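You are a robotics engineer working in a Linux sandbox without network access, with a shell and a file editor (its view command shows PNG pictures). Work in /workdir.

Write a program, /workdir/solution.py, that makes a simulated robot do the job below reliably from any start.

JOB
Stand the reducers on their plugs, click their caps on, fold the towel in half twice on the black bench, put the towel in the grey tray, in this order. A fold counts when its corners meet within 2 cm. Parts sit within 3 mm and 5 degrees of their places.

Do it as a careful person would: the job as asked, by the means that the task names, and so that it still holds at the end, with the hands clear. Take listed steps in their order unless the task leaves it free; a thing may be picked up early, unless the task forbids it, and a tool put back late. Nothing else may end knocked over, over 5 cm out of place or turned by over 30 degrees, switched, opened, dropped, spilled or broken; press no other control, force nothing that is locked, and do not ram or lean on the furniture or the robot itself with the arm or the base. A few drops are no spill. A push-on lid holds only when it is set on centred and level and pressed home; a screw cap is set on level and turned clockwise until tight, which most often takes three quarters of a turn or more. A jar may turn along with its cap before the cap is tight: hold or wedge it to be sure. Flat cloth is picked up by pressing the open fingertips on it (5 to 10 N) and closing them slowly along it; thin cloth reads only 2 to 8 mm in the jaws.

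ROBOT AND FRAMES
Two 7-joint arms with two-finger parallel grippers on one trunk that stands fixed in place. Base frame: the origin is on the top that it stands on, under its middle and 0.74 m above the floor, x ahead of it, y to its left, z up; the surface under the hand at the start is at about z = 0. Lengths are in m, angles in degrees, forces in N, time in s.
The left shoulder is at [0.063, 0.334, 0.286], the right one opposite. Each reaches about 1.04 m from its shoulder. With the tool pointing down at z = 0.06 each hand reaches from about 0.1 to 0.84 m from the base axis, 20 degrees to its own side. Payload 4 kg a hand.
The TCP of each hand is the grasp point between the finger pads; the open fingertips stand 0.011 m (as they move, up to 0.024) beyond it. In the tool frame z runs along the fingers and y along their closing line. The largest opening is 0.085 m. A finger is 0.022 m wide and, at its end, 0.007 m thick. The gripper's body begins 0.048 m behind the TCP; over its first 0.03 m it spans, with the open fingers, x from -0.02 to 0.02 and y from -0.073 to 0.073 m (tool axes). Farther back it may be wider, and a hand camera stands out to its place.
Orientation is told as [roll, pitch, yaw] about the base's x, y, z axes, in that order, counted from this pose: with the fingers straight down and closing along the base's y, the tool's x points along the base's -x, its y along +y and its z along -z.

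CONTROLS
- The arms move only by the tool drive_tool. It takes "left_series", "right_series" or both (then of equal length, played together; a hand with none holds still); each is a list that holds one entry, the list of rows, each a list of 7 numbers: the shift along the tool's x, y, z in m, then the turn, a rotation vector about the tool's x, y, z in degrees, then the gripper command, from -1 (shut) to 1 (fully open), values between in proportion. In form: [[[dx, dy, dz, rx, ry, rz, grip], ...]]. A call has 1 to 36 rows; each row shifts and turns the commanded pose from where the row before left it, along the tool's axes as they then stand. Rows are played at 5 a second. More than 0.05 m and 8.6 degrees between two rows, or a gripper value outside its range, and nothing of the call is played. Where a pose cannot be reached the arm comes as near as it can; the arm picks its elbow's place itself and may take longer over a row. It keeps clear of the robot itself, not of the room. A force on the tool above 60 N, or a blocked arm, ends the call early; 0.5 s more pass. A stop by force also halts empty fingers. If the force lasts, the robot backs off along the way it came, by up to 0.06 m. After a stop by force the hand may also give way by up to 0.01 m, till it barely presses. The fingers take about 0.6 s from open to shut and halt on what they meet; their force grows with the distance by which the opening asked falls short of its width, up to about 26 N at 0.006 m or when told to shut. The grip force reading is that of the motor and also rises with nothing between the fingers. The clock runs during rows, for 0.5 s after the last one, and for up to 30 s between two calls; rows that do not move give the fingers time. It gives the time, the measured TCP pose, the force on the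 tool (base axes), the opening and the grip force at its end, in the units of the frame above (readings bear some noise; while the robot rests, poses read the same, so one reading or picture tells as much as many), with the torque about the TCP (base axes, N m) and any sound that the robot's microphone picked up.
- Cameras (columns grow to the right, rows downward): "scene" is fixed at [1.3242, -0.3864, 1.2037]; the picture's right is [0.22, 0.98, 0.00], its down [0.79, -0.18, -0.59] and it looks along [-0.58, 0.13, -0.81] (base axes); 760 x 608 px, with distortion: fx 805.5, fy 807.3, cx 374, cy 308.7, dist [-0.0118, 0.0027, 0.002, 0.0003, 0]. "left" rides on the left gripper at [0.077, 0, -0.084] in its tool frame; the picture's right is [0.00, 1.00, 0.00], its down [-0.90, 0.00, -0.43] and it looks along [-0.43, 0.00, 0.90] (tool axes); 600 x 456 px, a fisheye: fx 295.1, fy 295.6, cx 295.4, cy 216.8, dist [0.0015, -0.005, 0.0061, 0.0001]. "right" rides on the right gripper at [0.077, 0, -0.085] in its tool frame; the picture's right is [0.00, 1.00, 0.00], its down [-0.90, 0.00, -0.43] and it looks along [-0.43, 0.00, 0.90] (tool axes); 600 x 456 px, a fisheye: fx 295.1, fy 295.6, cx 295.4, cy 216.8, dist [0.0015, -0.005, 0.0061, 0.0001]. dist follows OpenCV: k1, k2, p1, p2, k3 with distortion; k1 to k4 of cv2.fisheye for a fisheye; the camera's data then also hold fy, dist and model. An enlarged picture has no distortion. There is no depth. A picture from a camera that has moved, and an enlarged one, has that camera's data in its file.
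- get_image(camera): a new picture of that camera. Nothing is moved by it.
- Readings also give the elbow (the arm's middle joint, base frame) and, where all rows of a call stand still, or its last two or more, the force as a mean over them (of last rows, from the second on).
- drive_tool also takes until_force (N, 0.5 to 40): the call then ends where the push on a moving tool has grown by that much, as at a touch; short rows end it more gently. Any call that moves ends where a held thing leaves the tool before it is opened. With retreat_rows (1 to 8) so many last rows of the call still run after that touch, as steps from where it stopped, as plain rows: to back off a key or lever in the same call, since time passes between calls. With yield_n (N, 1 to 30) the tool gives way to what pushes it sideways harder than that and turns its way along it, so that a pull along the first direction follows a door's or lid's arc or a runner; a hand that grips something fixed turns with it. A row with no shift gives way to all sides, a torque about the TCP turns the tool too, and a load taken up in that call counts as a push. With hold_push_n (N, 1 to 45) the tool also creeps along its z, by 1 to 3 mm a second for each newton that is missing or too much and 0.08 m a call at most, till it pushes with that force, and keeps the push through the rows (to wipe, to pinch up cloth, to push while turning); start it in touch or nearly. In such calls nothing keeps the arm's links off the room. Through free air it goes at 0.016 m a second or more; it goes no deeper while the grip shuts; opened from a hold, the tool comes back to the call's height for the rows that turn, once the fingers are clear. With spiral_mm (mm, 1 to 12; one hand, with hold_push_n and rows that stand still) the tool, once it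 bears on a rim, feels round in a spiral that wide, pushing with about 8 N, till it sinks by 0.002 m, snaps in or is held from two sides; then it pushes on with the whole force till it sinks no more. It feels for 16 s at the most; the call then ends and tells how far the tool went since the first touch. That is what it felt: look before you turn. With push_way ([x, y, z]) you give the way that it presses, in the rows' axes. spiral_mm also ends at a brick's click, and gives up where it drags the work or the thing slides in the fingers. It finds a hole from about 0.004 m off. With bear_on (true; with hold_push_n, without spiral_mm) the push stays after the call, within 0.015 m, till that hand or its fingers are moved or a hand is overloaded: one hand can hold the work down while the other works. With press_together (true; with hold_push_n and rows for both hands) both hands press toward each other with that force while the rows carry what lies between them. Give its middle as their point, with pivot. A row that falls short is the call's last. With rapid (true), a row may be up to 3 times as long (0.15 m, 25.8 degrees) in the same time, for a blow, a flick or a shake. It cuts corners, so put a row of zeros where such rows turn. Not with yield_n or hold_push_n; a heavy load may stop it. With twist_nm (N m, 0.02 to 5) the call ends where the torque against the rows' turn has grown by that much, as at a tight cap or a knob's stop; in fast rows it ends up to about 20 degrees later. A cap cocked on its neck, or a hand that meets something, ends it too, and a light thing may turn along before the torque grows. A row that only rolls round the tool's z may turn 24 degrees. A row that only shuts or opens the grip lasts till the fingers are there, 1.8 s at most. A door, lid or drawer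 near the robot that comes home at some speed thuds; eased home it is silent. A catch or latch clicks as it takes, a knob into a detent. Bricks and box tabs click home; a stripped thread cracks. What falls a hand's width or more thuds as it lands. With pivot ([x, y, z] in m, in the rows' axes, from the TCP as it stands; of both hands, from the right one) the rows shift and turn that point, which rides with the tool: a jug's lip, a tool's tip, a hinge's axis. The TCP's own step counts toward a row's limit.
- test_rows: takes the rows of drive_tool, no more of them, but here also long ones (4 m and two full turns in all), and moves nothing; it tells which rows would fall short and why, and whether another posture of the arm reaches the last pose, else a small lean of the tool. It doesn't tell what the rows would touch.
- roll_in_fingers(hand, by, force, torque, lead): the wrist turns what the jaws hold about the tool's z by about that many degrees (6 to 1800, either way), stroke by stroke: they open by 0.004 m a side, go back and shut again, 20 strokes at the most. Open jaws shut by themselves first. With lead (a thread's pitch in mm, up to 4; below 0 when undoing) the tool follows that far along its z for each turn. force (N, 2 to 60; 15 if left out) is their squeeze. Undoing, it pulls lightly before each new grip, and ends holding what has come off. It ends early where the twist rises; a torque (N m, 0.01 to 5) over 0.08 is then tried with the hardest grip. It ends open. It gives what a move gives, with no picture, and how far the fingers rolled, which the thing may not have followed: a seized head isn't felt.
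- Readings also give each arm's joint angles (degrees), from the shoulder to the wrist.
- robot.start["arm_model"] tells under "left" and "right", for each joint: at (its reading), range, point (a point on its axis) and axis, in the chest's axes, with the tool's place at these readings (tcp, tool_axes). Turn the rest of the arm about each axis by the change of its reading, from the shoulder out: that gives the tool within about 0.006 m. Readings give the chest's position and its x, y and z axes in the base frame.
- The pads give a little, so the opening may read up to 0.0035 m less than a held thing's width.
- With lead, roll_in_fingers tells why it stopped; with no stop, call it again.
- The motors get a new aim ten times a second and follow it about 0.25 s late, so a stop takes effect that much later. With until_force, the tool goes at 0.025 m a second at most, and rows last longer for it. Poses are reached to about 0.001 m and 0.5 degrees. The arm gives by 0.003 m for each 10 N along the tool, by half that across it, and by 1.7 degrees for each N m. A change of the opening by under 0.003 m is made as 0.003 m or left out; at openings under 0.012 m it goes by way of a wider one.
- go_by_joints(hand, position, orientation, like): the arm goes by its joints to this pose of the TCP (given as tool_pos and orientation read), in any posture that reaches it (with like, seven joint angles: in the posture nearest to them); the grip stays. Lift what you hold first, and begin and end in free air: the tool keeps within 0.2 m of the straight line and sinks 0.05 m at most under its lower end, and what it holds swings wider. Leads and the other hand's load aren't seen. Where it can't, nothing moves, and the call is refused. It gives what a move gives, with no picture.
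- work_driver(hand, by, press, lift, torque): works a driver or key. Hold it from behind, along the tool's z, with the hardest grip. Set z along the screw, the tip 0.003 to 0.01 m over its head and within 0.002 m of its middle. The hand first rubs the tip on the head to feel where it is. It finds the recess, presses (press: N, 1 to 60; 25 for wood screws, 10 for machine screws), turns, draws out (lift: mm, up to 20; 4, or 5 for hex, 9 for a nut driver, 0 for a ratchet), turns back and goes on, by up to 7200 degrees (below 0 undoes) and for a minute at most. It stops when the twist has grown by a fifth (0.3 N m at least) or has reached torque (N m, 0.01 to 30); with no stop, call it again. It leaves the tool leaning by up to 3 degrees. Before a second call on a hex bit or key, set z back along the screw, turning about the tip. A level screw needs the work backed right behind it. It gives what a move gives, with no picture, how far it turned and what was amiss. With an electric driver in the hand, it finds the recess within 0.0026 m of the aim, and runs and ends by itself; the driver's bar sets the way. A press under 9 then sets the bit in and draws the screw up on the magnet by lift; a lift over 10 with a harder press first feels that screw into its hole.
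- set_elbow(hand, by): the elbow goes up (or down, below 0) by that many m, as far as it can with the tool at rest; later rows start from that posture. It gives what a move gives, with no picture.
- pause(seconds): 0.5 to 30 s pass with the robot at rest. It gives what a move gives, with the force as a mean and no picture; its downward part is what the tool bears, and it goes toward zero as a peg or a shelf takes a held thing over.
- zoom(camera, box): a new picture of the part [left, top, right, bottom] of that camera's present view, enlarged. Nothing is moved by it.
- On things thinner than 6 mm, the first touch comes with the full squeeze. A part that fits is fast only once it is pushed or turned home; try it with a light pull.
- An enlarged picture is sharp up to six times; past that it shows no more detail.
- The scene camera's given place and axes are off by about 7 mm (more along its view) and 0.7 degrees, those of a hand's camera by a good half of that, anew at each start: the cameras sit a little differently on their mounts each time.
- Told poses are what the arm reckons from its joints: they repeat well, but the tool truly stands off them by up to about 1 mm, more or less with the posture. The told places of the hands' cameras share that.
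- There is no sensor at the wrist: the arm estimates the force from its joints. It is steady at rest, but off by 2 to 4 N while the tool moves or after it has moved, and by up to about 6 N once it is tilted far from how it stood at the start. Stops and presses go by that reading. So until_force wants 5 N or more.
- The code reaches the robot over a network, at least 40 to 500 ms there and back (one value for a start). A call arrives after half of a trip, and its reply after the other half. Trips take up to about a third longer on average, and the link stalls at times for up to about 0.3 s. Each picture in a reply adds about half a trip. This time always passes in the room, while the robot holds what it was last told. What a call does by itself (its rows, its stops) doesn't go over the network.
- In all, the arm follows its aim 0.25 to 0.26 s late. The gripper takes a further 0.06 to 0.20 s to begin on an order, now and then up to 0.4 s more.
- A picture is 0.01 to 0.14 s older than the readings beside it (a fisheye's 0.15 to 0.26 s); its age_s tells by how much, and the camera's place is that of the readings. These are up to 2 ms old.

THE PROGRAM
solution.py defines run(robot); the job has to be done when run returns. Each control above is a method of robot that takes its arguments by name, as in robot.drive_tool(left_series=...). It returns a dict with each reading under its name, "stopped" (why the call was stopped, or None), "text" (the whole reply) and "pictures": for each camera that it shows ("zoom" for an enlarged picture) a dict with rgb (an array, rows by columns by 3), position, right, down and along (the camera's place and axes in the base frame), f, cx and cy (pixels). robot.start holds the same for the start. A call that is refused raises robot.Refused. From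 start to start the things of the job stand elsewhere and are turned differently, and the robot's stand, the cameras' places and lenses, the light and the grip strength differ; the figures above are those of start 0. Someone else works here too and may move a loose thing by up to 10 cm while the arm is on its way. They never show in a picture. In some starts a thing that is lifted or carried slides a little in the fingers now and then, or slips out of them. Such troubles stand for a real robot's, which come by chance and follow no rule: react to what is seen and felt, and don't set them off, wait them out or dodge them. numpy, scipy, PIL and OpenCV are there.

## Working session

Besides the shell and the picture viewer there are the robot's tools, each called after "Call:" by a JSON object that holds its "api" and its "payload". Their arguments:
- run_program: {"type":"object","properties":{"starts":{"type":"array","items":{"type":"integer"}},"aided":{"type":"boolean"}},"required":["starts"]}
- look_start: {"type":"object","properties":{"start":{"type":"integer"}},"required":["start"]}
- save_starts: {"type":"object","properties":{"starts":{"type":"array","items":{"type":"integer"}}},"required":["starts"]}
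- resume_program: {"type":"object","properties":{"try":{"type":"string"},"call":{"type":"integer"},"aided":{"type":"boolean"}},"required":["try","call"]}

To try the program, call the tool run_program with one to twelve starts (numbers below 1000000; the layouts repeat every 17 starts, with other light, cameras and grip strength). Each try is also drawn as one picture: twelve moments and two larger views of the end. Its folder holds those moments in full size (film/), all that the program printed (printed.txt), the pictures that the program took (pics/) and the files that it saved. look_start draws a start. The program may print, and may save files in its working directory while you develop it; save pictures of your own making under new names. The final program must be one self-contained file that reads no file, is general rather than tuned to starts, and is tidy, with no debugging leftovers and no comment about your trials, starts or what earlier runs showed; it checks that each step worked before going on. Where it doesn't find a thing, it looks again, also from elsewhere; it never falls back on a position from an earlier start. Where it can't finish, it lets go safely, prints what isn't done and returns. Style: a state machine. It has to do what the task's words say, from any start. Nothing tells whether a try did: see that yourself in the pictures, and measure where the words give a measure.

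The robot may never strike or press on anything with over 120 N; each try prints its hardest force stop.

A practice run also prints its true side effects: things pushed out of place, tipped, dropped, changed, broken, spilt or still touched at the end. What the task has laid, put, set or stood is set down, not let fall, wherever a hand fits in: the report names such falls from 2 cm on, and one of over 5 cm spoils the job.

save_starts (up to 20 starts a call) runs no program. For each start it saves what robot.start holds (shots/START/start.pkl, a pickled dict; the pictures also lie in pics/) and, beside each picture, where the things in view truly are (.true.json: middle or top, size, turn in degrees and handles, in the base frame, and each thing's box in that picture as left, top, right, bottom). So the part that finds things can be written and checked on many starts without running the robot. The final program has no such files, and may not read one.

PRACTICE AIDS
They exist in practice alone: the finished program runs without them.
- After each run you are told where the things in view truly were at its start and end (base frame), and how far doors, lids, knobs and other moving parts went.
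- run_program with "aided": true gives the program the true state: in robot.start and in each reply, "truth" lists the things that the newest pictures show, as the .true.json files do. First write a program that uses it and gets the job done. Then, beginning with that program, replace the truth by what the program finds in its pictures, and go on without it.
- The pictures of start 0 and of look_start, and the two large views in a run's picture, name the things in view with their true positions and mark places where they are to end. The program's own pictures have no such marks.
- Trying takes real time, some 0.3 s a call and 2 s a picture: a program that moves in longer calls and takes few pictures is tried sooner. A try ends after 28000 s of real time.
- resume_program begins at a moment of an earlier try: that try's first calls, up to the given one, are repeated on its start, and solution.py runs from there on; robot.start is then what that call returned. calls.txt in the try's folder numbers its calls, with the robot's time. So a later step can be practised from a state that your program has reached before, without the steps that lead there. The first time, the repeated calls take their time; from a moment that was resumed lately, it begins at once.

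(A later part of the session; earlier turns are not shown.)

```bash
cd /workdir; cat dev/src/80_job.py dev/h0.py dev/h1.py dev/xl.py dev/summ.py
```

```text
# ---------------------------------------------------------------- the state machine

MOST_TROUBLES = {"survey": 3, "fitting": 8, "measure": 3, "towel": 4}
MOST_LAYS = 8
TOLERANCES = (0.007, 0.014, 0.016)


class Job:
    """Each state is a method that returns the name of the next one."""

    def __init__(self, robot):
        self.robot = robot
        self.body = Body(robot)
        self.room = Room(self.body)
        self.fitter = Fitter(self.body, self.room)
        self.folder = None
        self.stage = "survey"
        self.troubles = dict.fromkeys(MOST_TROUBLES, 0)
        self.seat = self.kind = self.fit_pose = self.holder = None
        self.lays = self.edge_lays = 0
        self.smoothed = False

    def run(self, state="survey"):
        while state != "done":
            dbg('== %s %.0f (%.0f)' % (state, self.body.reading['time'], dbg_clock()))
            try:
                state = getattr(self, state)()
            except (Trouble, self.robot.Refused) as trouble:
                dbg('TROUBLE', state, trouble, self.body.reading['stopped'], self.body.sounds[-60:])
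                self.troubles[self.stage] += 1
                if self.troubles[self.stage] > MOST_TROUBLES[self.stage]:
                    return
                if self.stage == "fitting":
                    state = "regain" if state in ("fit", "click", "regain") else "choose"
                elif self.stage == "towel":
                    state = "put_down"

    # ------------------------------------------------------------ reducers and caps

    def survey(self):
        body, room, fitter = self.body, self.room, self.fitter
        scene, left = (body.view(camera, self.robot.start["pictures"][camera]) for camera in ("scene", "left"))
        room.plate = find_plate(scene)
        room.leaflet, _ = find_leaflet(scene)
        for hand in HANDS:
            body.elbow_up(hand)
        room.park("left")
        views = fitter.calibrate()
        leaflet, match = find_leaflet(views[0])
        dbg('leaflet', room.leaflet, leaflet, match)
        if match > 3:
            room.leaflet = leaflet
        fitter.note(views[0], room.plate, 0.45)
        patch = on_bench(room.plate, [-0.32, 0.1])
        view = room.look("right", patch, 0.28)
        fitter.note_heap(view)
        fitter.note(view, patch, 0.45)
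        for other in (scene, left):
            mount = calibrate_on_parts(other, find_parts(other, Plan(*BENCH_PART, 0.0015)), fitter.loose)
            dbg(other.camera, mount * 1e3 if mount is not None else None)
            if mount is not None:
                body.mounts[other.camera] = mount
        fitter.note(scene.mount(body.mounts["scene"]), room.plate, 0.6)
        room.tray, match = find_tray(scene)
        dbg('tray', room.tray, match)
        dbg(len(fitter.loose), [(p.kind.name, p.place) for p in fitter.loose])
        self.stage = "fitting"
        return "choose"

    def choose(self):
        seats = self.fitter.seats
        self.seat = next((seat for state in (BARE, COVERED, STOOD) for seat in range(len(SEATS)) if seats[seat] == state), None)
        if self.seat is None:
            return "inspect"
        self.kind = (CAPS if seats[self.seat] else REDUCERS)[SEATS[self.seat][0]]
        return "click" if seats[self.seat] == COVERED else "fetch"

    def fetch(self):
        if not any(part.kind == self.kind for part in self.fitter.loose):
            self.fitter.search(self.kind)
        self.fit_pose = self.fitter.pick(self.kind, self.seat)
        return "fit"

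    def fit(self):
        self.fitter.fit(self.seat, self.fit_pose)
        return "choose"

    def click(self):
        self.fitter.click(self.seat)
        return "choose"

    def regain(self):
        fitter = self.fitter
        if fitter.holding():
            fitter.put_aside()
        fitter.held = None
        place = self.body.place("right")[:2]
        fitter.note(self.room.look("right", place, 0.2), place)
        fitter.read_seats(self.room.look("right", self.room.plate[:2], 0.16))
        return "choose"

    def inspect(self):
        self.fitter.read_seats(self.room.look("right", self.room.plate[:2], 0.16))
        if min(self.fitter.seats) < CLICKED:
            raise Trouble("a part is no longer on its seat")
        self.fitter.heap, self.fitter.loose = [], []
        self.fitter.update_room()
        self.stage = "measure"
        return "measure"

    # ------------------------------------------------------------ the towel

    def measure(self):
        """Measure the bench's front edge and the tray, which bound the room for the towel."""
        room, again = self.room, self.troubles["measure"]
        brink, fit = find_brink(room.look("right", on_bench(room.plate, [-0.32 + 0.08 * again, 0.22]), 0.26, 30 * again), room.plate)
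        dbg('brink', brink, fit)
        if fit < 0.5:
            raise Trouble("the bench's edge isn't seen")
        room.brink = brink
        self.measure_tray()
        dbg('STATE', repr(dict(brink=room.brink.tolist(), plate=room.plate.tolist(), leaflet=room.leaflet.tolist(), tray=room.tray.tolist(), mounts={k: v.round(5).tolist() for k, v in self.body.mounts.items()})))
        self.folder = Folder(self.body, room)
        self.stage = "towel"
        return "study"

    def measure_tray(self):
        room = self.room
        room.park("left")
        for height, turn in ((0.24, 0.0), (0.3, 45.0), (0.38, -45.0)):
            tray, fit = find_tray(room.look("right", room.tray[:2], height, turn))
            dbg('tray', tray, fit)
            if fit > 0.4:
                room.tray = tray
                return
            room.tray = find_tray(self.body.view("scene"))[0]
        raise Trouble("the tray isn't seen")

    def study(self):
        """See how the towel lies; that tells what has to be done with it next."""
        folder = self.folder
        folder.survey()
        misfit, blunt = folder.misfit()
        if folder.folds and misfit > TOLERANCES[folder.folds]:
            folder.folds = self.edge_lays = 0
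            misfit, blunt = folder.misfit()
        if folder.folds == 2:
            return "finish" if folder.in_tray() else "stow"
        if folder.folds == 1:
            return "fold"
        patience = 0.001 * max(self.edge_lays - 1, 0)
        if misfit < TOLERANCES[0] + patience and self.smoothed and blunt.max() < 0.011 + patience:
            return "fold"
        if misfit < 2 * TOLERANCES[0] + patience and blunt.max() < 0.04 and not self.smoothed:
            return "smooth"
        self.lays += 1
        if self.lays > MOST_LAYS:
            return "finish"
        return "lay_by_edge" if self.edge_lays < 2 or folder.outline.area > 0.6 * SHAPES[0].prod() else "take_heap"

    def lay_by_edge(self):
        turn = self.edge_lays % 4
        plan = self.folder.take_edge(flip=turn == 2, shun=(1.0, 1.0, 0.0, 5.0)[turn])
        return self.spread(*plan) if plan else "take_heap"

    def take_heap(self):
        self.holder = self.folder.take_any_tip()
        return "lay_by_diagonal"

    def lay_by_diagonal(self):
        folder = self.folder
        self.edge_lays = 0
        folder.draw_out(self.holder, 0.09)
        folder.take_far_end(self.holder)
        folder.lay_by_diagonal()
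        folder.cloth.release([self.holder])
        self.holder = fellow(self.holder)
        return "lay_by_neighbour"

    def lay_by_neighbour(self):
        plan = self.folder.take_neighbour(self.holder)
        self.lays += not plan
        return self.spread(*plan) if plan else "lay_by_diagonal" if self.lays <= MOST_LAYS else "put_down"

    def spread(self, drape, sense):
        self.folder.lay(drape, [sense])
        self.folder.cloth.release(HANDS)
        self.edge_lays += 1
        self.smoothed = False
        return "study"

    def smooth(self):
        self.folder.smooth(range(4))
        self.smoothed = True
        return "study"

    def fold(self):
        self.folder.fold()
        return "study"

    def stow(self):
        self.measure_tray()
        self.folder.stow()
        return "study"

    def put_down(self):
        self.folder.put_down()
        return "study"

    def finish(self):
        if self.folder.folds == 2:
            self.folder.smooth([2, 3]); self.folder.survey(); self.folder.misfit()
        self.room.park("right")
        return "done"


def run(robot):
    Job(robot).run()


ARM_MODEL = {'left': {'at': [25.22, 37.6, -14.8, 46.68, 9.03, 96.58, 144.01], 'range': [[-175.0, 175.0], [-126.0, 126.0], [-175.0, 175.0], [2.0, 145.0], [-175.0, 175.0], [-117.0, 117.0], [-175.0, 175.0]], 'point': [[0.06, 0.33, -0.1283], [0.0623, 0.3349, 0.0], [0.1811, 0.2859, 0.1667], [0.2935, 0.2262, 0.3344], [0.4572, 0.0995, 0.3592], [0.5422, 0.0375, 0.3713], [0.5421, 0.0374, 0.2039]], 'axis': [[0.0, 0.0, -1.0], [0.4261, 0.9047, 0.0], [0.552, -0.26, 0.7923], [0.5951, 0.7884, -0.1559], [0.8037, -0.584, 0.1144], [0.5878, 0.809, 0.0], [-0.0002, 0.0002, -1.0]], 'slides': [False, False, False, False, False, False, False], 'tcp': [0.5421, 0.0374, 0.0618],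 'tool_axes': [[-1.0, 0.0002, 0.0002], [0.0002, 1.0, 0.0002], [-0.0002, 0.0002, -1.0]]}, 'right': {'at': [48.78, 22.23, 84.63, 97.41, -22.43, 81.14, -140.96], 'range': [[-175.0, 175.0], [-126.0, 126.0], [-175.0, 175.0], [2.0, 145.0], [-175.0, 175.0], [-117.0, 117.0], [-175.0, 175.0]], 'point': [[0.06, -0.33, -0.1283], [0.064, -0.3335, 0.0], [0.1213, -0.2779, 0.1948], [0.1772, -0.2132, 0.3871], [0.3405, -0.3381, 0.3525], [0.4219, -0.404, 0.3362], [0.4219, -0.4037, 0.1687]], 'axis': [[0.0, 0.0, 1.0], [-0.7522, 0.6589, 0.0], [-0.2493, -0.2846, -0.9257], [0.5368, 0.7549, -0.3767], [-0.7671, 0.6226, 0.1544], [0.6302, 0.7764, 0.0003], [0.0001, -0.0004, 1.0]], 'slides': [False, False, False, False, False, False, False], 'tcp': [0.4219, -0.4037, 0.0267], 'tool_axes': [[-1.0, 0.0005, 0.0001], [0.0005, 1.0, 0.0004], [-0.0001, 0.0004, -1.0]]}}
STATES = {0: {'brink': [0.61552955104667, 0.021820756751670778, 495.0843523712632], 'plate': [0.6191817872004645, -0.4068737102141676, 315.0843523712632], 'leaflet': [0.32000000000000045, -0.5279999999999996, 127.33333333333333], 'tray': [0.1545, 0.12100000000000005, 49.5], 'mounts': {'scene': [0.00273, -0.001, -0.00695, -0.01023, 0.00685, -0.00478], 'left': [0.00391, 0.00157, -0.00523, -0.00255, 0.00083, -0.00179], 'right': [-0.00256, -0.00345, 0.00342, 0.00123, 0.00103, 0.00094]}}, 2: {'brink': [0.5515008352503379, -0.36373529518059533, 449.8451655787995], 'plate': [0.2506583147798529, -0.6751000821343204, 269.8451655787995], 'leaflet': [-0.03199999999999987, -0.6679999999999997, 103.33333333333333], 'tray': [0.29950000000000004, 0.061, 25.5], 'mounts': {'scene': [-0.00092, -0.0126, 0.01514, -0.00061, 0.00546, -0.00344], 'left': [0.00047, 0.00191, 0.00521, -0.00518, 0.00575, 0.01037], 'right': [0.00186, -0.00128, -0.00905, -0.00132, 0.00459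, 0.00033]}}, 4: {'brink': [0.5495303784324584, -0.3622417718669547, 450.0436876344479], 'plate': [0.2497697422923277, -0.6762787569765493, 270.0436876344479], 'leaflet': [0.03200000000000019, -0.6279999999999997, 78.0], 'tray': [0.29550000000000004, 0.03049999999999997, 9.0], 'mounts': {'scene': [0.00176, -0.00461, 0.00087, 0.01081, 0.0051, -0.0017], 'left': [6e-05, 0.00264, -0.00039, 0.00665, 0.00377, 0.00262], 'right': [0.0003, -0.00192, 0.00243, -0.01032, 0.00463, 0.00188]}}, 5: {'brink': [0.5825232132149445, -0.017992771275799735, 494.9809149831103], 'plate': [0.5829498430665201, -0.4428251456172046, 314.9809149831103], 'leaflet': [0.3800000000000005, -0.5839999999999996, 132.0], 'tray': [0.17850000000000002, 0.14499999999999996, 40.5], 'mounts': {'scene': [0.00034, -0.00325, -0.00596, -0.00719, 0.00803, -0.01019], 'left': [-0.00141, 0.00368, -0.00132, -0.0088, 0.00376, -0.00727], 'right': [0.00061, -0.00078, 0.0048, -0.00435, 0.00382, 0.00073]}}, 6: {'brink': [0.5505924915896904, -0.358192286426771, 449.8432816966134], 'plate': [0.2497219145579108, -0.6760617667635729, 269.8432816966134], 'leaflet': [0.020000000000000188, -0.6399999999999997, 102.0], 'tray': [0.29950000000000004, 0.035999999999999976, 14.25], 'mounts': {'scene': [-0.00157, -0.00934, -0.00116, 0.00722, -0.00051, -0.00128], 'left': [1e-05, 4e-05, 0.00059, -0.0006, -0.00088, -0.00139], 'right': [-0.00127, -0.00428, 0.00178, 0.00031, 0.00235, 9e-05]}}, 7: {'brink': [0.5491328217520042, -0.354002662588859, 450.0329895649788], 'plate': [0.24931665486476645, -0.6733675748427784, 270.0329895649788], 'leaflet': [0.020000000000000188, -0.6679999999999997, 74.0], 'tray': [0.23850000000000002, 0.03149999999999997, 67.5], 'mounts': {'scene': [0.00286, 0.00439, -0.00187, -0.00529, -0.00771, -0.00411], 'left': [-0.00133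, -0.00052, -0.00021, 0.00258, -0.00056, -0.0075], 'right': [-0.00199, -0.00053, -0.00345, 0.00066, 0.00835, 0.00329]}}, 8: {'brink': [0.6593563429953799, -0.02192196705513147, 495.19448874415195], 'plate': [0.6544762762765801, -0.4413155762932634, 315.19448874415195], 'leaflet': [0.4000000000000005, -0.5519999999999996, 130.0], 'tray': [0.19550000000000003, 0.14099999999999996, 73.5], 'mounts': {'scene': [0.00315, -0.00764, 0.00114, -0.00503, 0.00406, 0.00673], 'left': [0.00174, -0.00118, -0.00261, -0.00616, -0.00414, 0.00424], 'right': [0.00509, 0.00496, -0.00574, 0.00036, 0.00451, -0.00072]}}, 9: {'brink': [0.5508782358903004, -0.357409588109671, 450.395889278265], 'plate': [0.25106985575117263, -0.6756339699012116, 270.395889278265], 'leaflet': [0.020000000000000188, -0.6479999999999997, 85.33333333333333], 'tray': [0.29050000000000004, 0.07050000000000001, 60.75], 'mounts': {'scene': [0.00774, -0.00125, -0.00098, 0.00108, 0.00103, 0.0116], 'left': [0.00238, -0.00178, 0.00094, -0.0021, 0.00645, -0.00692], 'right': [0.00012, 0.00063, -0.00126, -0.00016, -0.00211, -0.00062]}}, 11: {'brink': [0.5788201078952513, -0.01380843978737789, 495.3521855370314], 'plate': [0.5830693460862996, -0.4410914276194135, 315.3521855370314], 'leaflet': [0.40800000000000053, -0.5519999999999996, 130.0], 'tray': [0.1505, 0.11600000000000005, 45.0], 'mounts': {'scene': [0.00268, -0.00781, 0.00817, -0.00292, -0.01253, -0.0031], 'left': [0.00264, -0.00219, 0.00261, 0.00101, 0.00063, -0.01169], 'right': [-0.00264, -0.00052, 0.00129, -0.00247, 0.00816, 0.00173]}}, 12: {'brink': [0.6574682519023991, -0.021098747063617695, 494.98769904347074], 'plate': [0.6541871382676028, -0.44217140850331443, 314.98769904347074], 'leaflet': [0.3920000000000005, -0.5319999999999996, 148.0], 'tray': [0.233, 0.13949999999999996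, 29.25], 'mounts': {'scene': [0.00827, -0.00565, 0.00253, -0.01162, 0.012, -0.0047], 'left': [0.00253, 0.00294, 0.00395, -0.00016, 0.00574, -0.00737], 'right': [0.00041, 0.00043, 0.0052, -0.00626, 0.00731, 0.00102]}}, 14: {'brink': [0.5810316758581151, -0.012672754916393636, 495.09756954693984], 'plate': [0.5834831961590436, -0.4414829897200133, 315.09756954693984], 'leaflet': [0.3880000000000005, -0.5519999999999996, 144.0], 'tray': [0.1555, 0.11850000000000005, 42.0], 'mounts': {'scene': [-5e-05, -0.00208, -0.00212, -0.01685, 0.01286, -0.00163], 'left': [0.00634, 0.00176, -0.00427, 0.00076, -0.00027, -0.0036], 'right': [-0.00482, -0.00292, -0.00225, -0.00713, -0.00318, -0.00564]}}, 15: {'brink': [0.5849859289276683, -0.015908287603151494, 495.38540747180036], 'plate': [0.5847258340797918, -0.4413048184163906, 315.38540747180036], 'leaflet': [0.32000000000000045, -0.5719999999999996, 128.66666666666666], 'tray': [0.17850000000000002, 0.16249999999999998, 51.75], 'mounts': {'scene': [0.0001, -0.00299, 0.00971, 0.00051, 0.00129, 0.00076], 'left': [0.00487, 0.00187, 0.00907, 0.00135, 0.00607, -0.01073], 'right': [0.00159, 0.00202, -0.00574, 0.00795, -0.00159, -0.0014]}}}
def dev_setup(robot):
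    robot.start.setdefault("arm_model", ARM_MODEL)
    robot.start.setdefault("chest position", [-0.0002, -0.0, 0.2858])
    job = Job(robot); body, room = job.body, job.room
    for h in HANDS:
        w = body.width(h)
        body.opening[h] = OPEN if w > 0.08 else 0.0 if w < 0.015 else w
    T = robot.get_image(camera='scene')['truth']
    tray = [t for t in T if 'tray' in t['name']][0]
    n = min(STATES, key=lambda n: norm(np.array(STATES[n]['tray'][:2]) - (tray.get('centre') or tray.get('top'))[:2]))
    S = STATES[n]; dbg('layout', n)
    for k in ('brink', 'plate', 'leaflet', 'tray'): setattr(room, k, np.array(S[k]))
    body.mounts = {k: np.array(v) for k, v in S['mounts'].items()}
    job.fitter.seats = [CLICKED] * 6; job.fitter.update_room()
    return job

def run(robot):
    job = dev_setup(robot)
    job.folder = Folder(job.body, job.room); job.stage = "towel"
    job.run("study")

class X:
    def __init__(self, robot):
        self.robot = robot
        self.job = dev_setup(robot); self.body, self.room = self.job.body, self.job.room
        self.f = Folder(self.body, self.room); self.cloth = self.f.cloth
    def corners(self):
        r = self.robot.get_image(camera='scene')
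        return np.array([x for x in r['truth'] if x['name'] == 'towel'][0]['own_corners'])
    def state(self, what, hands=HANDS):
        b = self.body
        dbg(what, *[x for h in hands for x in (h[0], b.tips(h), b.force(h), b.width(h) * 1e3)], b.reading['stopped'])
    def shots(self, what, hands=HANDS):
        self.state(what, hands)
        for h in hands[1:]: self.robot.get_image(camera=h)
        dbg_cloth(self.body, what, hands[0])
    def bis(self, c, k): return unit(unit(c[k - 1, :2] - c[k, :2]) + unit(c[(k + 1) % 4, :2] - c[k, :2]))
    def pose(self, hand, place, closing, opening, level=0.002, other=None):
        p = Pinch(np.array(place[:2]), closing, opening, level=level)
        return min(self.cloth.pinch_poses(hand, p, self.room.park_pose(fellow(hand)) if other is None else other), key=lambda o: o[1])[0]
    def down(self, poses, opening, force=6.0, **k):
        b = self.body
        for h in poses: self.room.travel(h, shifted(poses[h], [0, 0, 0.045]), 0.07, opening)
        b.move(poses, speed=0.08)
        b.stay(poses, 4, hold_push_n=force, **k)
    def up(self, hands, by=0.05):
        self.body.move({h: shifted(self.body.pose(h), [0, 0, by]) for h in hands}, speed=0.1)
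    def slide(self, moves, force, speed=0.04):
        self.body.move({h: shifted(self.body.pose(h), v) for h, v in moves.items()}, speed=speed, hold_push_n=force, rest=0)
    def tip_pinch(self, h, place, inward, outer, opening, keep, gathered=0.0, rise=0.0, force=6.0):
        b = self.body
        P = {h: self.pose(h, place[:2] + (outer + opening / 2) * inward, bearing(inward), opening)}
        self.down(P, opening, force)
        b.move({h: shifted(b.pose(h), keep * (opening - gathered) / 2 * inward)}, openings={h: gathered}, least=5, hold_push_n=force, rest=0)
        if gathered:
            b.move({h: shifted(b.pose(h), [0, 0, rise])}, rest=0)
            b.grip({h: 0.0}, rest=0)
        self.up([h], 0.05)
import sys,glob,re,numpy as np
for R in sorted(glob.glob('/workdir/runs/%s_*'%sys.argv[1]),key=lambda r:int(r.split('start')[-1])):
    try: L=open(R+'/dbg.txt').read().split('\n')
    except: continue
    print('#####',R.split('/')[-1]); out=''; on=False
    for l in L:
        if l.startswith('== study'): on=True
        if l.startswith('TROUBLE'): out+=' !!'+l[8:75].strip()+'!!'
        if not on: continue
        if l.startswith('== '):
            w=l.split()
            if w[1]=='study': print(out) if out.strip() else 0; out='%5s'%w[2]
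            else: out+=' >'+w[1].replace('lay_by_','')
        elif '[survey]' in l:
            c=np.array([float(x) for x in re.findall(r'-?\d+\.\d+',l.split('sides')[0])]).reshape(4,3); s=np.linalg.norm(c-np.roll(c,-1,0),axis=1)*1e3
            out+=' z'+','.join('%.0f'%(z*1e3) for z in c[:,2])+' s'+','.join('%.0f'%v for v in s)
            if s.max()<60: out+=' MAX'+l.split('MAX')[1]
        elif l.startswith('  outline'): w=l.split(); out+=' #%s a%.2f'%(w[1],float(w[3]))+(' hid' if w[5]!='0' else '')
        elif l.startswith('  shape'):
            v=[float(x) for x in re.findall(r'-?\d+\.\d+',l)]
            if max(map(abs,v[:4]))<30: out+=' [%s: %s sk%.0f st%.0f bl %s]'%(l.split()[1],','.join('%.0f'%x for x in v[:4]),v[4],v[5],','.join('%.0f'%x for x in v[6:10]))
        elif l.startswith('  pinched'): out+=' p'+'/'.join('%.1f'%float(x) for x in re.findall(r'\d+\.\d+',l))
    print(out)
    try: print(open(R+'/printed.txt').read()[-400:].strip()) if open(R+'/printed.txt').read().strip() else 0
    except: pass
```

```bash
cd /workdir; cat dev/src/40_fit.py
```

```text
# ---------------------------------------------------------------- reducers and caps

CARRY_HEIGHT = 0.074
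FINGER_PLAY = 0.024
BARE, STOOD, COVERED, CLICKED = range(4)


class Fitter:
    """Finds the reducers and caps and fits them on the plate."""

    def __init__(self, body, room):
        self.body, self.room = body, room
        self.hand = "right"
        self.loose = []
        self.heap = []
        self.seats = [BARE] * len(SEATS)
        self.snapped = set()
        self.held = None

    # ------------------------------------------------------------ what stands where

    def posts(self, but=None, seat=None):
        """The things on the bench as upright cylinders, without one loose part or one seat."""
        posts = []
        for part in self.loose:
            if part is not but:
                kind = part.kind
                posts += [(*part.place, kind.radius, part.level + 0.012),
                          (*part.place, max(kind.grip_width / 2, 0.8 * kind.radius), part.level + kind.height)]
        for index, (size, _) in enumerate(SEATS):
            top = PLATE_TOP + (REDUCERS[size].height + 0.003 if self.seats[index] else PLUGS[size].height)
            if index != seat:
                posts.append((*seat_place(self.room.plate, index), CAPS[size].radius, top))
        if but is None or not but.level:
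            rim = [*grid(np.linspace(-0.104, 0.104, 15), [-0.06, 0.06]).reshape(-1, 2),
                   *grid([-0.104, 0.104], np.linspace(-0.045, 0.045, 7)).reshape(-1, 2)]
            posts += [(*place, 0.011, PLATE_TOP) for place in on_bench(self.room.plate, rim)]
        return posts

    def update_room(self):
        self.room.posts = np.array(self.posts() + self.heap)

    def note_heap(self, view):
        """Keep the hand off the crumpled towel."""
        outline = Outline.find(view, 0.015)
        if outline is not None:
            places = Plan(outline.points.min(0), outline.points.max(0), 0.025).places.reshape(-1, 2)
            self.heap = [(*place, 0.014, min(0.01 + 1.3 * depth, 0.08)) for place, depth in zip(places, outline.covers(places)) if depth > 0.006]

    def note(self, view, middle, half=0.3):
        """Bring the list of loose parts up to date with a picture."""
        def plain(part):
            """Whether a part that stood here could not be missed in the picture."""
            around = at_height(part.place + 0.03 * ring(8), 0.0)
            return (view.fisheye and not part.level and norm(part.place - view.place[:2]) < 0.8 * view.place[2]
                    and np.all(np.abs(part.place - middle[:2]) < half - 0.04) and view.shows(around).all() and view.shows(around + 0.045 * UP).all())

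        seen = [part for part in find_parts(view, Plan.around(middle, half, 0.0015))
                if np.any(np.abs(in_frame(self.room.plate, part.place)) > PLATE_HALF + 0.008)
                and self.room.in_sight(view, part.place) and not self.behind_plate(view, part)]
        if view.camera == "scene":
            seen = [part for part in seen if all(norm(old.place - part.place) > 0.03 for old in self.loose)]
        self.loose = seen + [old for old in self.loose if not plain(old) and all(norm(old.place - part.place) > 0.03 for part in seen)]
        self.update_room()

    def behind_plate(self, view, part):
        """Whether what looks like this loose part is one that has been fitted on the plate."""
        pixel = view.project(at_height(part.place, part.kind.height))
        top = view.on_level(pixel, self.level_of(part.kind) + part.kind.height)
        return any(state and norm(seat_place(self.room.plate, seat) - top) < 0.018 for seat, state in enumerate(self.seats))

    def forget(self, place):
        self.loose = [part for part in self.loose if norm(part.place - place) > 0.012]
        self.update_room()

    def level_of(self, kind):
        """The height at which the foot of such a part comes to rest on its seat."""
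        return PLATE_TOP + (REDUCERS[kind.size].height - 0.009 if kind.colour else 0.0)

    def is_seated(self, view, kind, seat):
        goal = seat_place(self.room.plate, seat)
        place, match = measure_upright(view, kind, goal, self.level_of(kind), doubt=0.003)
        dbg('  seated?', kind.name, seat, (place - goal) * 1e3, match)
        return match > 0.5 and norm(place - goal) < 0.003

    def read_seats(self, view):
        """Correct the seats' states where the picture plainly tells otherwise."""
        for seat, (size, _) in enumerate(SEATS):
            if self.is_seated(view, CAPS[size], seat):
                self.seats[seat] = max(self.seats[seat], COVERED)
            elif self.is_seated(view, REDUCERS[size], seat):
                self.seats[seat] = STOOD
            elif self.is_seated(view, PLUGS[size], seat):
                self.seats[seat] = BARE
        self.update_room()

    def calibrate(self):
        """Measure the plate from several sides, which also tells how the hand's camera is mounted."""
        room, views, plates = self.room, [], []
        for height, turn in ((0.26, 0), (0.13, -85), (0.11, 0), (0.13, 85)):
            view = room.look(self.hand, room.plate[:2], height, turn)
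            plate = find_plate(view)
            if plate is not None:
                room.plate = measure_plate(view, plate)[0]
                views.append(view)
                plates.append(room.plate)
        if len(views) < 3:
            raise Trouble("the plate isn't seen from enough sides")
        self.body.mounts[self.hand], room.plate, fit = calibrate_on_plate(views, plates)
        dbg('calibration', len(views), fit, self.body.mounts[self.hand] * 1e3)
        if fit < 0.6:
            raise Trouble("the views of the plate don't agree")
        return views

    def search(self, kind):
        """Look along the bench until a part of this kind is seen."""
        room = self.room
        for spot in ((0.0, 0.14), (-0.25, 0.12), (0.2, 0.12), (-0.45, 0.12), (-0.3, -0.05), (0.3, 0.0)):
            place = on_bench(room.plate, spot)
            self.note(room.look(self.hand, place, 0.2), place, 0.35)
            if any(part.kind == kind for part in self.loose):
                return
        self.note(self.body.view("scene"), room.plate, 0.7)
        if not any(part.kind == kind for part in self.loose):
            raise Trouble(f"no {kind.name} is to be seen")

    # ------------------------------------------------------------ taking a part

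    def grip_poses(self, kind, foot, lean):
        """Poses, one for each yaw, at which the fingers hold a part whose foot is here."""
        yaws = self.body.middle_yaw(self.hand, foot) + np.arange(-135.0, 136.0, 7.5)
        poses = np.c_[np.tile(foot, (len(yaws), 1)), yaws, np.full(len(yaws), lean), np.zeros(len(yaws))]
        tilt = np.radians(abs(lean))
        tips = foot[2] + kind.grip_height + (0.011 if kind.colour else 0.004) * np.sin(tilt)
        above_tips = (kind.height - kind.grip_height) * (0.5 if kind.colour else 0.8)
        poses[:, :3] = at_height(foot, tips + above_tips) - tool_axes(poses)[..., 2] * (tip_reach(kind.grip_width) - above_tips / np.cos(tilt))
        return poses

    def choose(self, part, seat, heap):
        """The strain and the poses at which to take the part and to fit it; they share their lean."""
        kind, width = part.kind, part.kind.grip_width + FINGER_PLAY
        best = None
        for lean in (0, 6, -6, 12, -12, 18, -18, 24, -24, 30, -30, 36, -36, 42, 48):
            if best and best[0] < abs(lean) / 3:
                break
            takes = self.grip_poses(kind, at_height(part.place, part.level), lean)
            fits = self.grip_poses(kind, at_height(seat_place(self.room.plate, seat), self.level_of(kind)), lean)
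            strain = (self.room.strain(self.hand, takes, width, self.posts(but=part) + heap, rise=0.09)[:, None]
                      + self.room.strain(self.hand, fits, width - 0.008, self.posts(but=part, seat=seat))
                      + np.abs(takes[:, None, 3] - fits[:, 3]) / 150 + abs(lean) / 3)
            take, fit = np.unravel_index(strain.argmin(), strain.shape)
            if best is None or strain.min() < best[0]:
                best = strain.min(), takes[take], fits[fit]
        return best

    def pick(self, kind, seat):
        """Take a loose part of this kind; returns the pose at which it is to be fitted."""
        body, hand = self.body, self.hand
        for heap in (self.heap, []):
            options = [(*self.choose(part, seat, heap), part) for part in self.loose if part.kind == kind]
            strain, take, fit, part = min(options, key=lambda o: o[0] + 3 * norm(o[3].place - self.room.plate[:2]))
            if strain < 100:
                break
        else:
            self.forget(part.place)
            raise Trouble(f"there is no way to take a {kind.name}")
        over = take[2] + kind.height - kind.grip_height + 0.012
        self.room.travel(hand, raised(take, max(take[2] + 0.06, 0.09)), CARRY_HEIGHT + 0.025, kind.grip_width + FINGER_PLAY)
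        place = part.place
        for close in (False, True):
            if close:
                body.settle(hand, raised(take, over))
            view = body.view(hand)
            found, match = measure_upright(view, kind, place, part.level, doubt=0.006)
            dbg('look', kind.name, found, (found - place) * 1e3, match, take, strain)
            if match < 0.55 or norm(found - place) > 0.012:
                self.forget(part.place)
                self.note(self.room.look(hand, place, 0.17), place)
                raise Trouble(f"the {kind.name} is no longer where it was")
            if not close:
                self.note(view, place, 0.15)
            take, place = shifted(take, found - place), found
        body.settle(hand, raised(take, over))
        if body.lower(hand, take[2], 12.0, speed=0.025) and body.place(hand)[2] > take[2] + 0.003:
            body.lift(hand, 0.06)
            raise Trouble(f"the fingers met something beside the {kind.name}")
        body.settle(hand, take)
        body.grip({hand: kind.grip_width - 0.012}, rows=3, rest=2)
        self.forget(place)
        self.held = kind, (at_height(place, part.level) - body.place(hand)) @ body.axes(hand)
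        if not self.holding():
            self.let_go()
            raise Trouble(f"the fingers missed the {kind.name}")
        return fit

    def holding(self):
        return self.held is not None and abs(self.body.width(self.hand) - self.held[0].grip_width + 0.001) < 0.005

    def foot(self):
        return self.body.place(self.hand) + self.body.axes(self.hand) @ self.held[1]

    def let_go(self, rise=0.045):
        kind, self.held = self.held[0], None
        self.body.grip({self.hand: kind.grip_width + FINGER_PLAY - 0.008}, rows=2)
        self.body.lift(self.hand, rise)

    # ------------------------------------------------------------ fitting it

    def with_foot_at(self, pose, place):
        pose = pose.copy()
        pose[:3] = place - tool_axes(pose) @ self.held[1]
        return pose

    def carry(self, pose, place, height):
        """Take the held part over this place, with its foot at this height."""
        crossing = self.with_foot_at(pose, at_height(place, CARRY_HEIGHT))[2]
        self.room.travel(self.hand, self.with_foot_at(pose, at_height(place, height)), crossing, speed=0.2)

    def aim(self, pose, place, height):
        """See how the part sits in the fingers, and bring it upright and exactly over the place."""
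        body, hand, kind = self.body, self.hand, self.held[0]
        foot, swing, match = measure_held(body.view(hand), kind, self.foot())
        dbg('held', (foot - self.foot()) * 1e3, swing, match, body.width(hand) * 1e3)
        if not self.holding():
            raise Trouble(f"the {kind.name} has slipped out")
        pose = pose.copy()
        if match > (0.42 if kind.colour else 0.5):
            self.held = kind, (foot - body.place(hand)) @ body.axes(hand)
            if abs(swing) > 3.0:
                pose[4] = body.pose(hand)[4] - swing
        body.settle(hand, self.with_foot_at(pose, at_height(place, height)))

    def set_down(self, level):
        """Lower the held part until it bears; returns how far above this level it has stopped."""
        body, hand = self.body, self.hand
        body.lower(hand, body.place(hand)[2] - self.foot()[2] + level + 0.003, 12.0, speed=0.02)
        body.push_down(hand, 7.0, 3)
        dbg('down', (self.foot()[2] - level) * 1e3, body.force(hand))
        return self.foot()[2] - level

    def fit(self, seat, pose):
        """Set the held part on its seat, let it go and see that it is there."""
        body, hand, kind = self.body, self.hand, self.held[0]
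        place, level = seat_place(self.room.plate, seat), self.level_of(kind)
        body.sounds = ""
        self.snapped.discard(seat)
        self.carry(pose, place, level + 0.03)
        for _ in range(2):
            self.aim(pose, place, level + 0.016)
            if self.set_down(level) > 0.005:
                body.push_down(hand, 9.0, 4, spiral_mm=4.0)
                dbg('spiral', (self.foot()[2] - level) * 1e3, body.reading['stopped'])
            if self.holding() and self.foot()[2] - level < 0.005:
                break
            body.lift(hand, 0.022)
        else:
            raise Trouble(f"the {kind.name} doesn't go on its seat")
        self.let_go()
        if not self.is_seated(body.view(hand), kind, seat) and not self.is_seated(self.room.look(hand, place, 0.14), kind, seat):
            raise Trouble(f"the {kind.name} isn't on its seat")
        self.seats[seat] = COVERED if kind.colour else STOOD
        if "snap" in body.sounds:
            self.snapped.add(seat)
        self.update_room()

    def click(self, seat):
        """Press the middle of a cap with the shut fingertips until it snaps."""
        body, hand, kind = self.body, self.hand, CAPS[SEATS[seat][0]]
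        top = at_height(seat_place(self.room.plate, seat), self.level_of(kind) + kind.height)
        poses = np.c_[np.zeros((57, 3)), grid(body.middle_yaw(hand, top) + np.arange(-135.0, 136.0, 15.0), [0.0, 8.0, -8.0], [0.0]).reshape(-1, 3)]
        poses[:, :3] = top + 0.008 * UP - tool_axes(poses)[..., 2] * tip_reach(0.0)
        strain = self.room.strain(hand, poses, 0.0, self.posts(seat=seat)) + np.abs(poses[:, 4]) + np.abs(poses[:, 3] - body.pose(hand)[3]) / 30
        pose = poses[strain.argmin()]
        self.room.travel(hand, pose, pose[2] + 0.012, 0.0, speed=0.12)
        body.sounds = ""
        for force in (32.0, 42.0):
            body.push_down(hand, 8.0, 3)
            z = body.place(hand)[2]
            body.push_down(hand, force, 5)
            dbg('press', force, (z - pose[2] + 0.008) * 1e3, (body.place(hand) - pose[:3] + 0.008 * UP) * 1e3, body.force(hand), body.sounds)
            body.move({hand: shifted(pose, [0, 0, 0.012])}, speed=0.1)
            if "snap" in body.sounds or seat in self.snapped:
                self.seats[seat] = CLICKED
                return
        raise Trouble(f"the {kind.name} doesn't click")

    def put_aside(self):
        """Set the held part on a free place of the bench."""
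        kind, pose = self.held[0], self.body.pose(self.hand)
        places = on_bench(self.room.plate, grid(np.arange(-0.35, 0.2, 0.025), np.arange(-0.05, 0.2, 0.025)).reshape(-1, 2))
        places = places[np.all(norm(places[:, None] - self.room.posts[:, :2]) - self.room.posts[:, 2] > 0.055, 1) & (self.room.clearance(places) > 0.05)]
        poses = np.array([self.with_foot_at(pose, place) for place in at_height(places, 0.0)])
        place = places[np.argmin(self.room.strain(self.hand, poses, kind.grip_width + FINGER_PLAY) + 10 * norm(places - pose[:2]))]
        self.carry(pose, place, 0.02)
        self.set_down(0.0)
        self.let_go()
        self.loose.append(Part(kind, place))
        self.update_room()
```

```bash
cd /workdir; cat dev/src/20_things.py dev/src/22_bench.py
```

```text
# ---------------------------------------------------------------- the rigid things

@dataclass(frozen=True)
class Kind:
    """A round thing. Each outline is a colour measure, its sign outward, and (radius, height) circles."""
    name: str
    size: str
    radius: float
    height: float
    grip_width: float
    grip_height: float
    outlines: tuple
    colour: str = ""


def reducer_kind(size, foot, top, bore, height):
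    outlines = (("bright", 0, ((top, height),)), ("bright", 1, ((bore, height),)), ("bright", -1, ((foot, 0.003),)))
    return Kind(f"{size} reducer", size, foot, height, 2 * top, height - 0.016, outlines)


def cap_kind(size, colour, radius):
    outlines = ((colour, -1, ((radius, 0.0), (radius, 0.0115))),)
    return Kind(f"{colour} cap", size, radius, 0.012, 2 * radius, 0.002, outlines, colour)


def plug_kind(size, radius):
    outlines = (("pale", -1, ((radius, 0.0), (radius, 0.0085), (radius - 0.0028, 0.012))),)
    return Kind(f"{size} plug", size, radius, 0.012, 0.0, 0.0, outlines)


REDUCERS = {"large": reducer_kind("large", 0.0275, 0.0198, 0.0118, 0.045),
            "small": reducer_kind("small", 0.020, 0.0148, 0.0078, 0.040)}
CAPS = {"large": cap_kind("large", "red", 0.023), "small": cap_kind("small", "yellow", 0.0182)}
PLUGS = {"large": plug_kind("large", 0.0195), "small": plug_kind("small", 0.0115)}
PLATE_TOP = 0.012
PLATE_HALF = np.array([0.114, 0.070])
SEATS = [(size, np.array([x, y])) for size, y in (("large", -0.036), ("small", 0.036)) for x in (-0.075, 0.0, 0.075)]
LEAFLET_HALF = np.array([0.21, 0.0965])
LEAFLET_SLOPE = np.array([-0.134, 0.265])
BENCH_PART = ((0.0, -1.1), (1.1, 0.35))


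@dataclass(eq=False)
class Part:
    kind: Kind
    place: np.ndarray
    score: float = 0.0
    level: float = 0.0


def on_bench(pose, local):
    """Plane points of a thing that stands at [x, y, yaw], in the base frame."""
    pose, local = np.asarray(pose, float), np.asarray(local, float)
    ahead = heading(pose[..., 2])
    return pose[..., :2] + local[..., :1] * ahead + local[..., 1:2] * across(ahead)


def in_frame(pose, places):
    """Base-frame places in the frame of a thing that stands at [x, y, yaw]."""
    offset, ahead = np.asarray(places, float)[..., :2] - pose[:2], heading(pose[2])
    return np.stack([offset @ ahead, offset @ across(ahead)], -1)


def kind_edges(view, kind, foot, reach, axes=np.eye(3), outlines=None):
    """The edges of a round thing whose foot is about at this place."""
    found = []
    for measure, sign, circles in outlines or kind.outlines:
        points, normals = round_outline(view, circles, foot, axes)
        if kind in REDUCERS.values() and circles[0][1] < kind.height / 2:
            eye = (view.place - foot) @ axes
            hidden = np.zeros(len(points), bool)
            for radius, height in ((kind.grip_width / 2, kind.height), (0.8 * kind.radius, 0.016)):
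                crossing = points + (eye - points) * (height - points[:, 2:]) / (eye[2] - points[:, 2:])
                hidden |= norm(crossing[:, :2]) < radius + 0.002
            points, normals = points[~hidden], normals[~hidden]
        if len(points):
            found.append(find_edges(view, measure, sign, points, foot + points @ axes.T, normals, reach))
    return found


def measure_upright(view, kind, place, level=0.0, doubt=0.004):
    """The exact place of an upright round thing that stands near this one, and how well it fits."""
    fit = 0.0
    for reach in (max(doubt / view.pixel_size(at_height(place, level)), 2.5), 2.5, 2.0):
        edges = kind_edges(view, kind, at_height(place, level), reach)
        place, fit = fit_edges(edges, lambda xy, points: points + at_height(xy, level), place, [0.01, 0.01])
    return place, fit


def upright_score(view, plan, kind, level=0.0):
    """For each cell, how much the picture looks as if such a thing stood there."""
    blur = max(0.6, 0.4 * plan.step / view.pixel_size(at_height(plan.places.mean((0, 1)), 0.0)))
    scores = []
    for measure, sign, circles in kind.outlines:
        radius, height = np.mean(circles, 0)
        image, valid = plan.lay(view, level + height, cv2.GaussianBlur(view.colours[measure], (0, 0), blur), view.clear)
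        scores.append(np.maximum(plan.ring_match(image, valid, radius, sign, 0.02), 0.0))
    return np.prod(scores, 0) ** (1 / len(scores))


def find_parts(view, plan, level=0.0):
    """The upright reducers and caps that the picture shows on this level."""
    found = []
    for kind in (*REDUCERS.values(), *CAPS.values()):
        for score, place in plan.peaks(upright_score(view, plan, kind, level), 0.4, 0.015)[:8]:
            if kind.colour:
                inside = view.read(view.colours[kind.colour], view.project(at_height(place + 0.6 * kind.radius * ring(8), level + 0.008)))
                if np.median(inside) < 0.12:
                    continue
            place, fit = measure_upright(view, kind, place, level, doubt=0.003)
            if score * fit > 0.4:
                found.append(Part(kind, place, score * fit, level))
    kept = []
    for part in sorted(found, key=lambda p: -p.score):
        if all(norm(part.place - other.place) > 0.03 for other in kept):
            kept.append(part)
    return kept


def seat_place(plate, index):
    return on_bench(plate, SEATS[index][1])


def find_plate(view):
    """[x, y, yaw] of the blue plate, from its six plugs, or None."""
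    plan = Plan(*BENCH_PART, 0.002)
    matches = {size: cv2.GaussianBlur(upright_score(view, plan, kind, PLATE_TOP), (0, 0), 1.0) for size, kind in PLUGS.items()}
    blue = plan.lay(view, PLATE_TOP, view.colours["blue"])[0]
    between = np.array([(x, y) for x in (-0.04, 0.04) for y in (-0.05, 0.0, 0.05)])
    best, plate = 0.25, None
    for _, middle in plan.peaks(matches["large"], 0.2, 0.02)[:30]:
        yaws = np.arange(0.0, 360.0, 1.5)
        poses = np.c_[middle - SEATS[1][1][1] * across(heading(yaws)), yaws]
        score = np.mean([plan.read(matches[size], on_bench(poses, local)) for size, local in SEATS], 0)
        score *= np.mean(plan.read(blue, on_bench(poses[:, None], between)) > 0.08, 1)
        if score.max() > best:
            best, plate = score.max(), poses[score.argmax()]
    return plate


def plug_edges(view, plate, reach, seats=range(len(SEATS))):
    """The edges of the bare plugs, with their model points in the plate's frame."""
    axes = Rotation.from_euler("z", plate[2], degrees=True).as_matrix()
    found = []
    for index in seats:
        size, local = SEATS[index]
        edges = kind_edges(view, PLUGS[size], at_height(seat_place(plate, index), PLATE_TOP), reach, axes)[0]
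        edges.points = edges.points + at_height(local, PLATE_TOP)
        found.append(edges)
    return found


def on_plate(plate, points):
    return at_height(on_bench(plate, points), points[:, 2])


def measure_plate(view, plate, seats=range(len(SEATS))):
    fit = 0.0
    for reach in (5.0, 3.0, 2.0):
        plate, fit = fit_edges(plug_edges(view, plate, reach, seats), on_plate, plate, [0.01, 0.01, 2.0])
    return plate, fit


def calibrate_on_plate(views, plates):
    """The error of a hand camera's mount, the plate's pose and the fit, from views of the plugs from several sides."""
    spread = np.array([0.004] * 3 + [0.008] * 3 + [0.01, 0.01, 1.0])
    guess, steps = np.r_[np.zeros(6), plates[-1]], np.zeros(9)

    def misses(steps):
        values = guess + steps * spread
        for view in views:
            view.mount(values[:6])
        return np.concatenate([e.misses(on_plate(values[6:], e.points)) for e in edges] + [3 * steps])

    for reach in (7.0, 3.0, 2.0):
        edges = [e for view, plate in zip(views, plates) for e in plug_edges(view, plate, reach)]
        steps = least_squares(misses, steps, loss="soft_l1", f_scale=0.6).x
        fit = np.sum(np.abs(misses(steps)) < 1.2) / sum(e.sought for e in edges)
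        values = guess + steps * spread
        plates = [values[6:]] * len(views)
    return values[:6], values[6:], fit


def calibrate_on_parts(view, seen, known):
    """The error of a camera's mount, from where its picture shows things whose places are known."""
    def middles(parts):
        return np.array([at_height(p.place, 0.7 * p.kind.height) for p in parts])

    offsets = [k.place - s.place for s in seen for k in known if s.kind == k.kind and norm(k.place - s.place) < 0.07]
    if len(offsets) < 3:
        return None
    shift = max(offsets, key=lambda o: sum(norm(o - other) < 0.012 for other in offsets))
    pairs = [(s, k) for s in seen for k in known if s.kind == k.kind and norm(k.place - s.place - shift) < 0.02]
    if len(pairs) < 3:
        return None
    pixels = view.project(middles([s for s, _ in pairs]))
    points = middles([k for _, k in pairs])
    spread = np.array([0.004] * 3 + [0.008] * 3) * (1 if view.fisheye else 2)
    steps = least_squares(lambda s: np.r_[(view.mount(s * spread).project(points) - pixels).ravel(), 0.5 * s],
                          np.zeros(6), loss="soft_l1", f_scale=0.7).x
    return steps * spread


def measure_held(view, kind, foot):
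    """Where the foot of a held part is, by how much the part has swung about the closing line, and the fit."""
    axes = view.tool[1]

    def swung(angle):
        return Rotation.from_rotvec(axes[:, 1] * angle, degrees=True).as_matrix()

    def placed(values, points):
        return foot + kind.height * UP + values[:3] + (points - kind.height * UP) @ swung(values[3]).T

    def refine(guess, spread):
        values, fit = guess, 0.0
        for reach in (6.0, 4.0, 2.5, 2.0):
            edges = kind_edges(view, kind, placed(values, np.zeros(3)), reach, swung(values[3]))
            values, fit = fit_edges(edges, placed, guess, spread)
        return values, fit

    values, fit = refine(np.zeros(4), [0.003, 0.003, 0.0001, 0.1] if kind.colour else [0.003, 0.003, 0.001, 3.0])
    if fit < (0.42 if kind.colour else 0.6):
        slides = [0.004 * axes[:, 0], -0.004 * axes[:, 0], -0.004 * UP, -0.009 * UP]
        others = [refine(np.r_[slide, 0.0], [0.003, 0.003, 0.001, 3.0]) for slide in slides]
        values, fit = max([(values, fit)] + others, key=lambda found: found[1] - 20 * norm(found[0][:3]))
    return placed(values, np.zeros(3)), values[3], fit


def leaflet_points(leaflet, along, up):
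    """Points of the leaflet's face, by their distance along its foot and their share of its height."""
    local = np.stack([along, -LEAFLET_HALF[1] - LEAFLET_SLOPE[0] * up], -1)
    places = on_bench(leaflet, local)
    return at_height(places, LEAFLET_SLOPE[1] * up)


def find_leaflet(view):
    """[x, y, yaw] of the standing leaflet, from its light sheet and its dark blue panel, and how well it fits."""
    bench = np.percentile(view.colours["bright"][view.clear > 0], 25)
    paper = np.clip((view.colours["bright"] - bench - 0.15) / 0.25, 0, 1) * (np.abs(view.colours["pale"]) < 0.2)
    panel = np.clip(view.colours["blue"] / 0.15, 0, 1)
    spots = np.clip(np.maximum(view.colours["red"], view.colours["yellow"]) / 0.2, 0, 1)
    marks = [(paper, grid(np.linspace(-0.195, 0.195, 9), [0.035, 0.5]), 1.0),
             (paper, grid([-0.2, -0.1, 0.04, 0.2], [0.1, 0.25, 0.4]), 1.0),
             (paper, grid(np.linspace(-0.195, 0.195, 9), [-0.04]), -1.0),
             (panel, grid([0.062, 0.102, 0.146, 0.187], [0.1, 0.21, 0.355]), 1.5),
             (spots, grid([0.081, 0.124, 0.167], [0.14, 0.29]), 1.0)]

    def score(poses, blur):
        total = 0.0
        for image, where, weight in marks:
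            where = where.reshape(-1, 2)
            pixels = view.project(leaflet_points(poses[:, None], where[:, 0], where[:, 1]))
            total = total + weight * view.read(cv2.GaussianBlur(image.astype(np.float32), (0, 0), blur), pixels).mean(1)
        return total

    poses = grid(np.arange(-0.2, 0.8, 0.016), np.arange(-1.0, 0.0, 0.016), np.arange(30.0, 200.0, 6.0)).reshape(-1, 3)
    first = view.read(cv2.GaussianBlur(panel, (0, 0), 5), view.project(leaflet_points(poses, np.array(0.124), np.array(0.22))))
    poses = poses[first > 0.15]
    if not len(poses):
        return None, 0.0
    near = grid(*[np.linspace(-0.012, 0.012, 7)] * 2, np.linspace(-4, 4, 7)).reshape(-1, 3)
    poses = (poses[np.argsort(-score(poses, 3.0))[:12], None] + near).reshape(-1, 3)
    scores = score(poses, 1.0)
    return poses[scores.argmax()], float(scores.max())




# ---------------------------------------------------------------- the bench and the tray

BENCH_DEPTH = 0.68
TRAY_HALF = 0.1215
TRAY_RIM = 0.025
SQUARE = np.array([[-1, -1], [1, -1], [1, 1], [-1, 1]])


def grey_slopes(view, plan, z):
    """The slopes of the brightness along the plan's axes, cut off at 1, where the picture is neither hidden nor coloured."""
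    coloured = np.max([view.colours[name] for name in ("green", "blue", "red", "yellow")], 0) > 0.13
    usable = cv2.erode(np.uint8((view.clear > 0) & ~coloured), np.ones((5, 5), np.uint8))
    image, usable = plan.lay(view, z, cv2.GaussianBlur(view.colours["bright"], (0, 0), 0.7), usable)
    slopes = np.stack([cv2.Sobel(image, cv2.CV_32F, dx, dy, scale=0.125) for dx, dy in ((0, 1), (1, 0))], -1)
    return slopes * ((usable > 0.99) / (norm(slopes) + 8 * plan.step))[..., None]


def find_tray(view):
    """[x, y, yaw] of the square tray, and the share of its rim along which the picture has an edge."""
    def best_of(plan, yaws):
        slopes = grey_slopes(view, plan, TRAY_RIM)
        reach = int(1.45 * TRAY_HALF / plan.step)
        offsets = grid(*[np.arange(-reach, reach + 1.0)] * 2) * plan.step
        found = []
        for yaw in yaws:
            sides = []
            for out in heading([yaw, yaw + 90]):
                edge = np.float32(np.abs(slopes @ out) - np.abs(slopes @ across(out)))
                for sign in (-1, 1):
                    side = np.exp(-0.5 * ((offsets @ out - sign * TRAY_HALF) / (0.002 + 0.3 * plan.step)) ** 2) * (np.abs(offsets @ across(out)) < 0.105)
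                    sides.append(cv2.filter2D(edge, -1, side / side.sum(), borderType=cv2.BORDER_CONSTANT))
            score = np.mean(np.sqrt(np.maximum(sides, 0.0)), 0) ** 2
            cell = np.unravel_index(score.argmax(), score.shape)
            found.append((float(score[cell]), np.r_[plan.place(cell), yaw]))
        return max(found, key=lambda pair: pair[0])

    _, tray = best_of(Plan((-0.15, -0.45), (0.75, 0.55), 0.004), np.arange(0.0, 90.0, 3.0))
    score, tray = best_of(Plan.around(tray, 0.19, 0.0015), tray[2] + np.arange(-3.0, 3.1, 0.75))
    return tray, score


def find_brink(view, plate):
    """[x, y, yaw] of the bench's front edge beside the plate, with the bench to the left of yaw, and how well it fits."""
    plan = Plan.around(view.place, 0.5, 0.002)
    slopes = grey_slopes(view, plan, 0.0)
    along = np.arange(-0.3, 0.3, 0.01)[:, None] * [1, 0]
    abreast = in_frame(plate, view.place)[0]
    tries = grid(np.arange(0.1, 0.5, 0.001), np.arange(-12.0, 12.1, 0.25)).reshape(-1, 2)
    lines = np.c_[on_bench(plate, np.c_[np.full(len(tries), abreast), tries[:, 0]]), plate[2] + 180 + tries[:, 1]]
    rise = np.float32(slopes @ across(heading(plate[2])))
    scores = plan.read(np.maximum(rise, 0.0), on_bench(lines[:, None], along)).mean(1)
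    return lines[scores.argmax()], float(scores.max())
```

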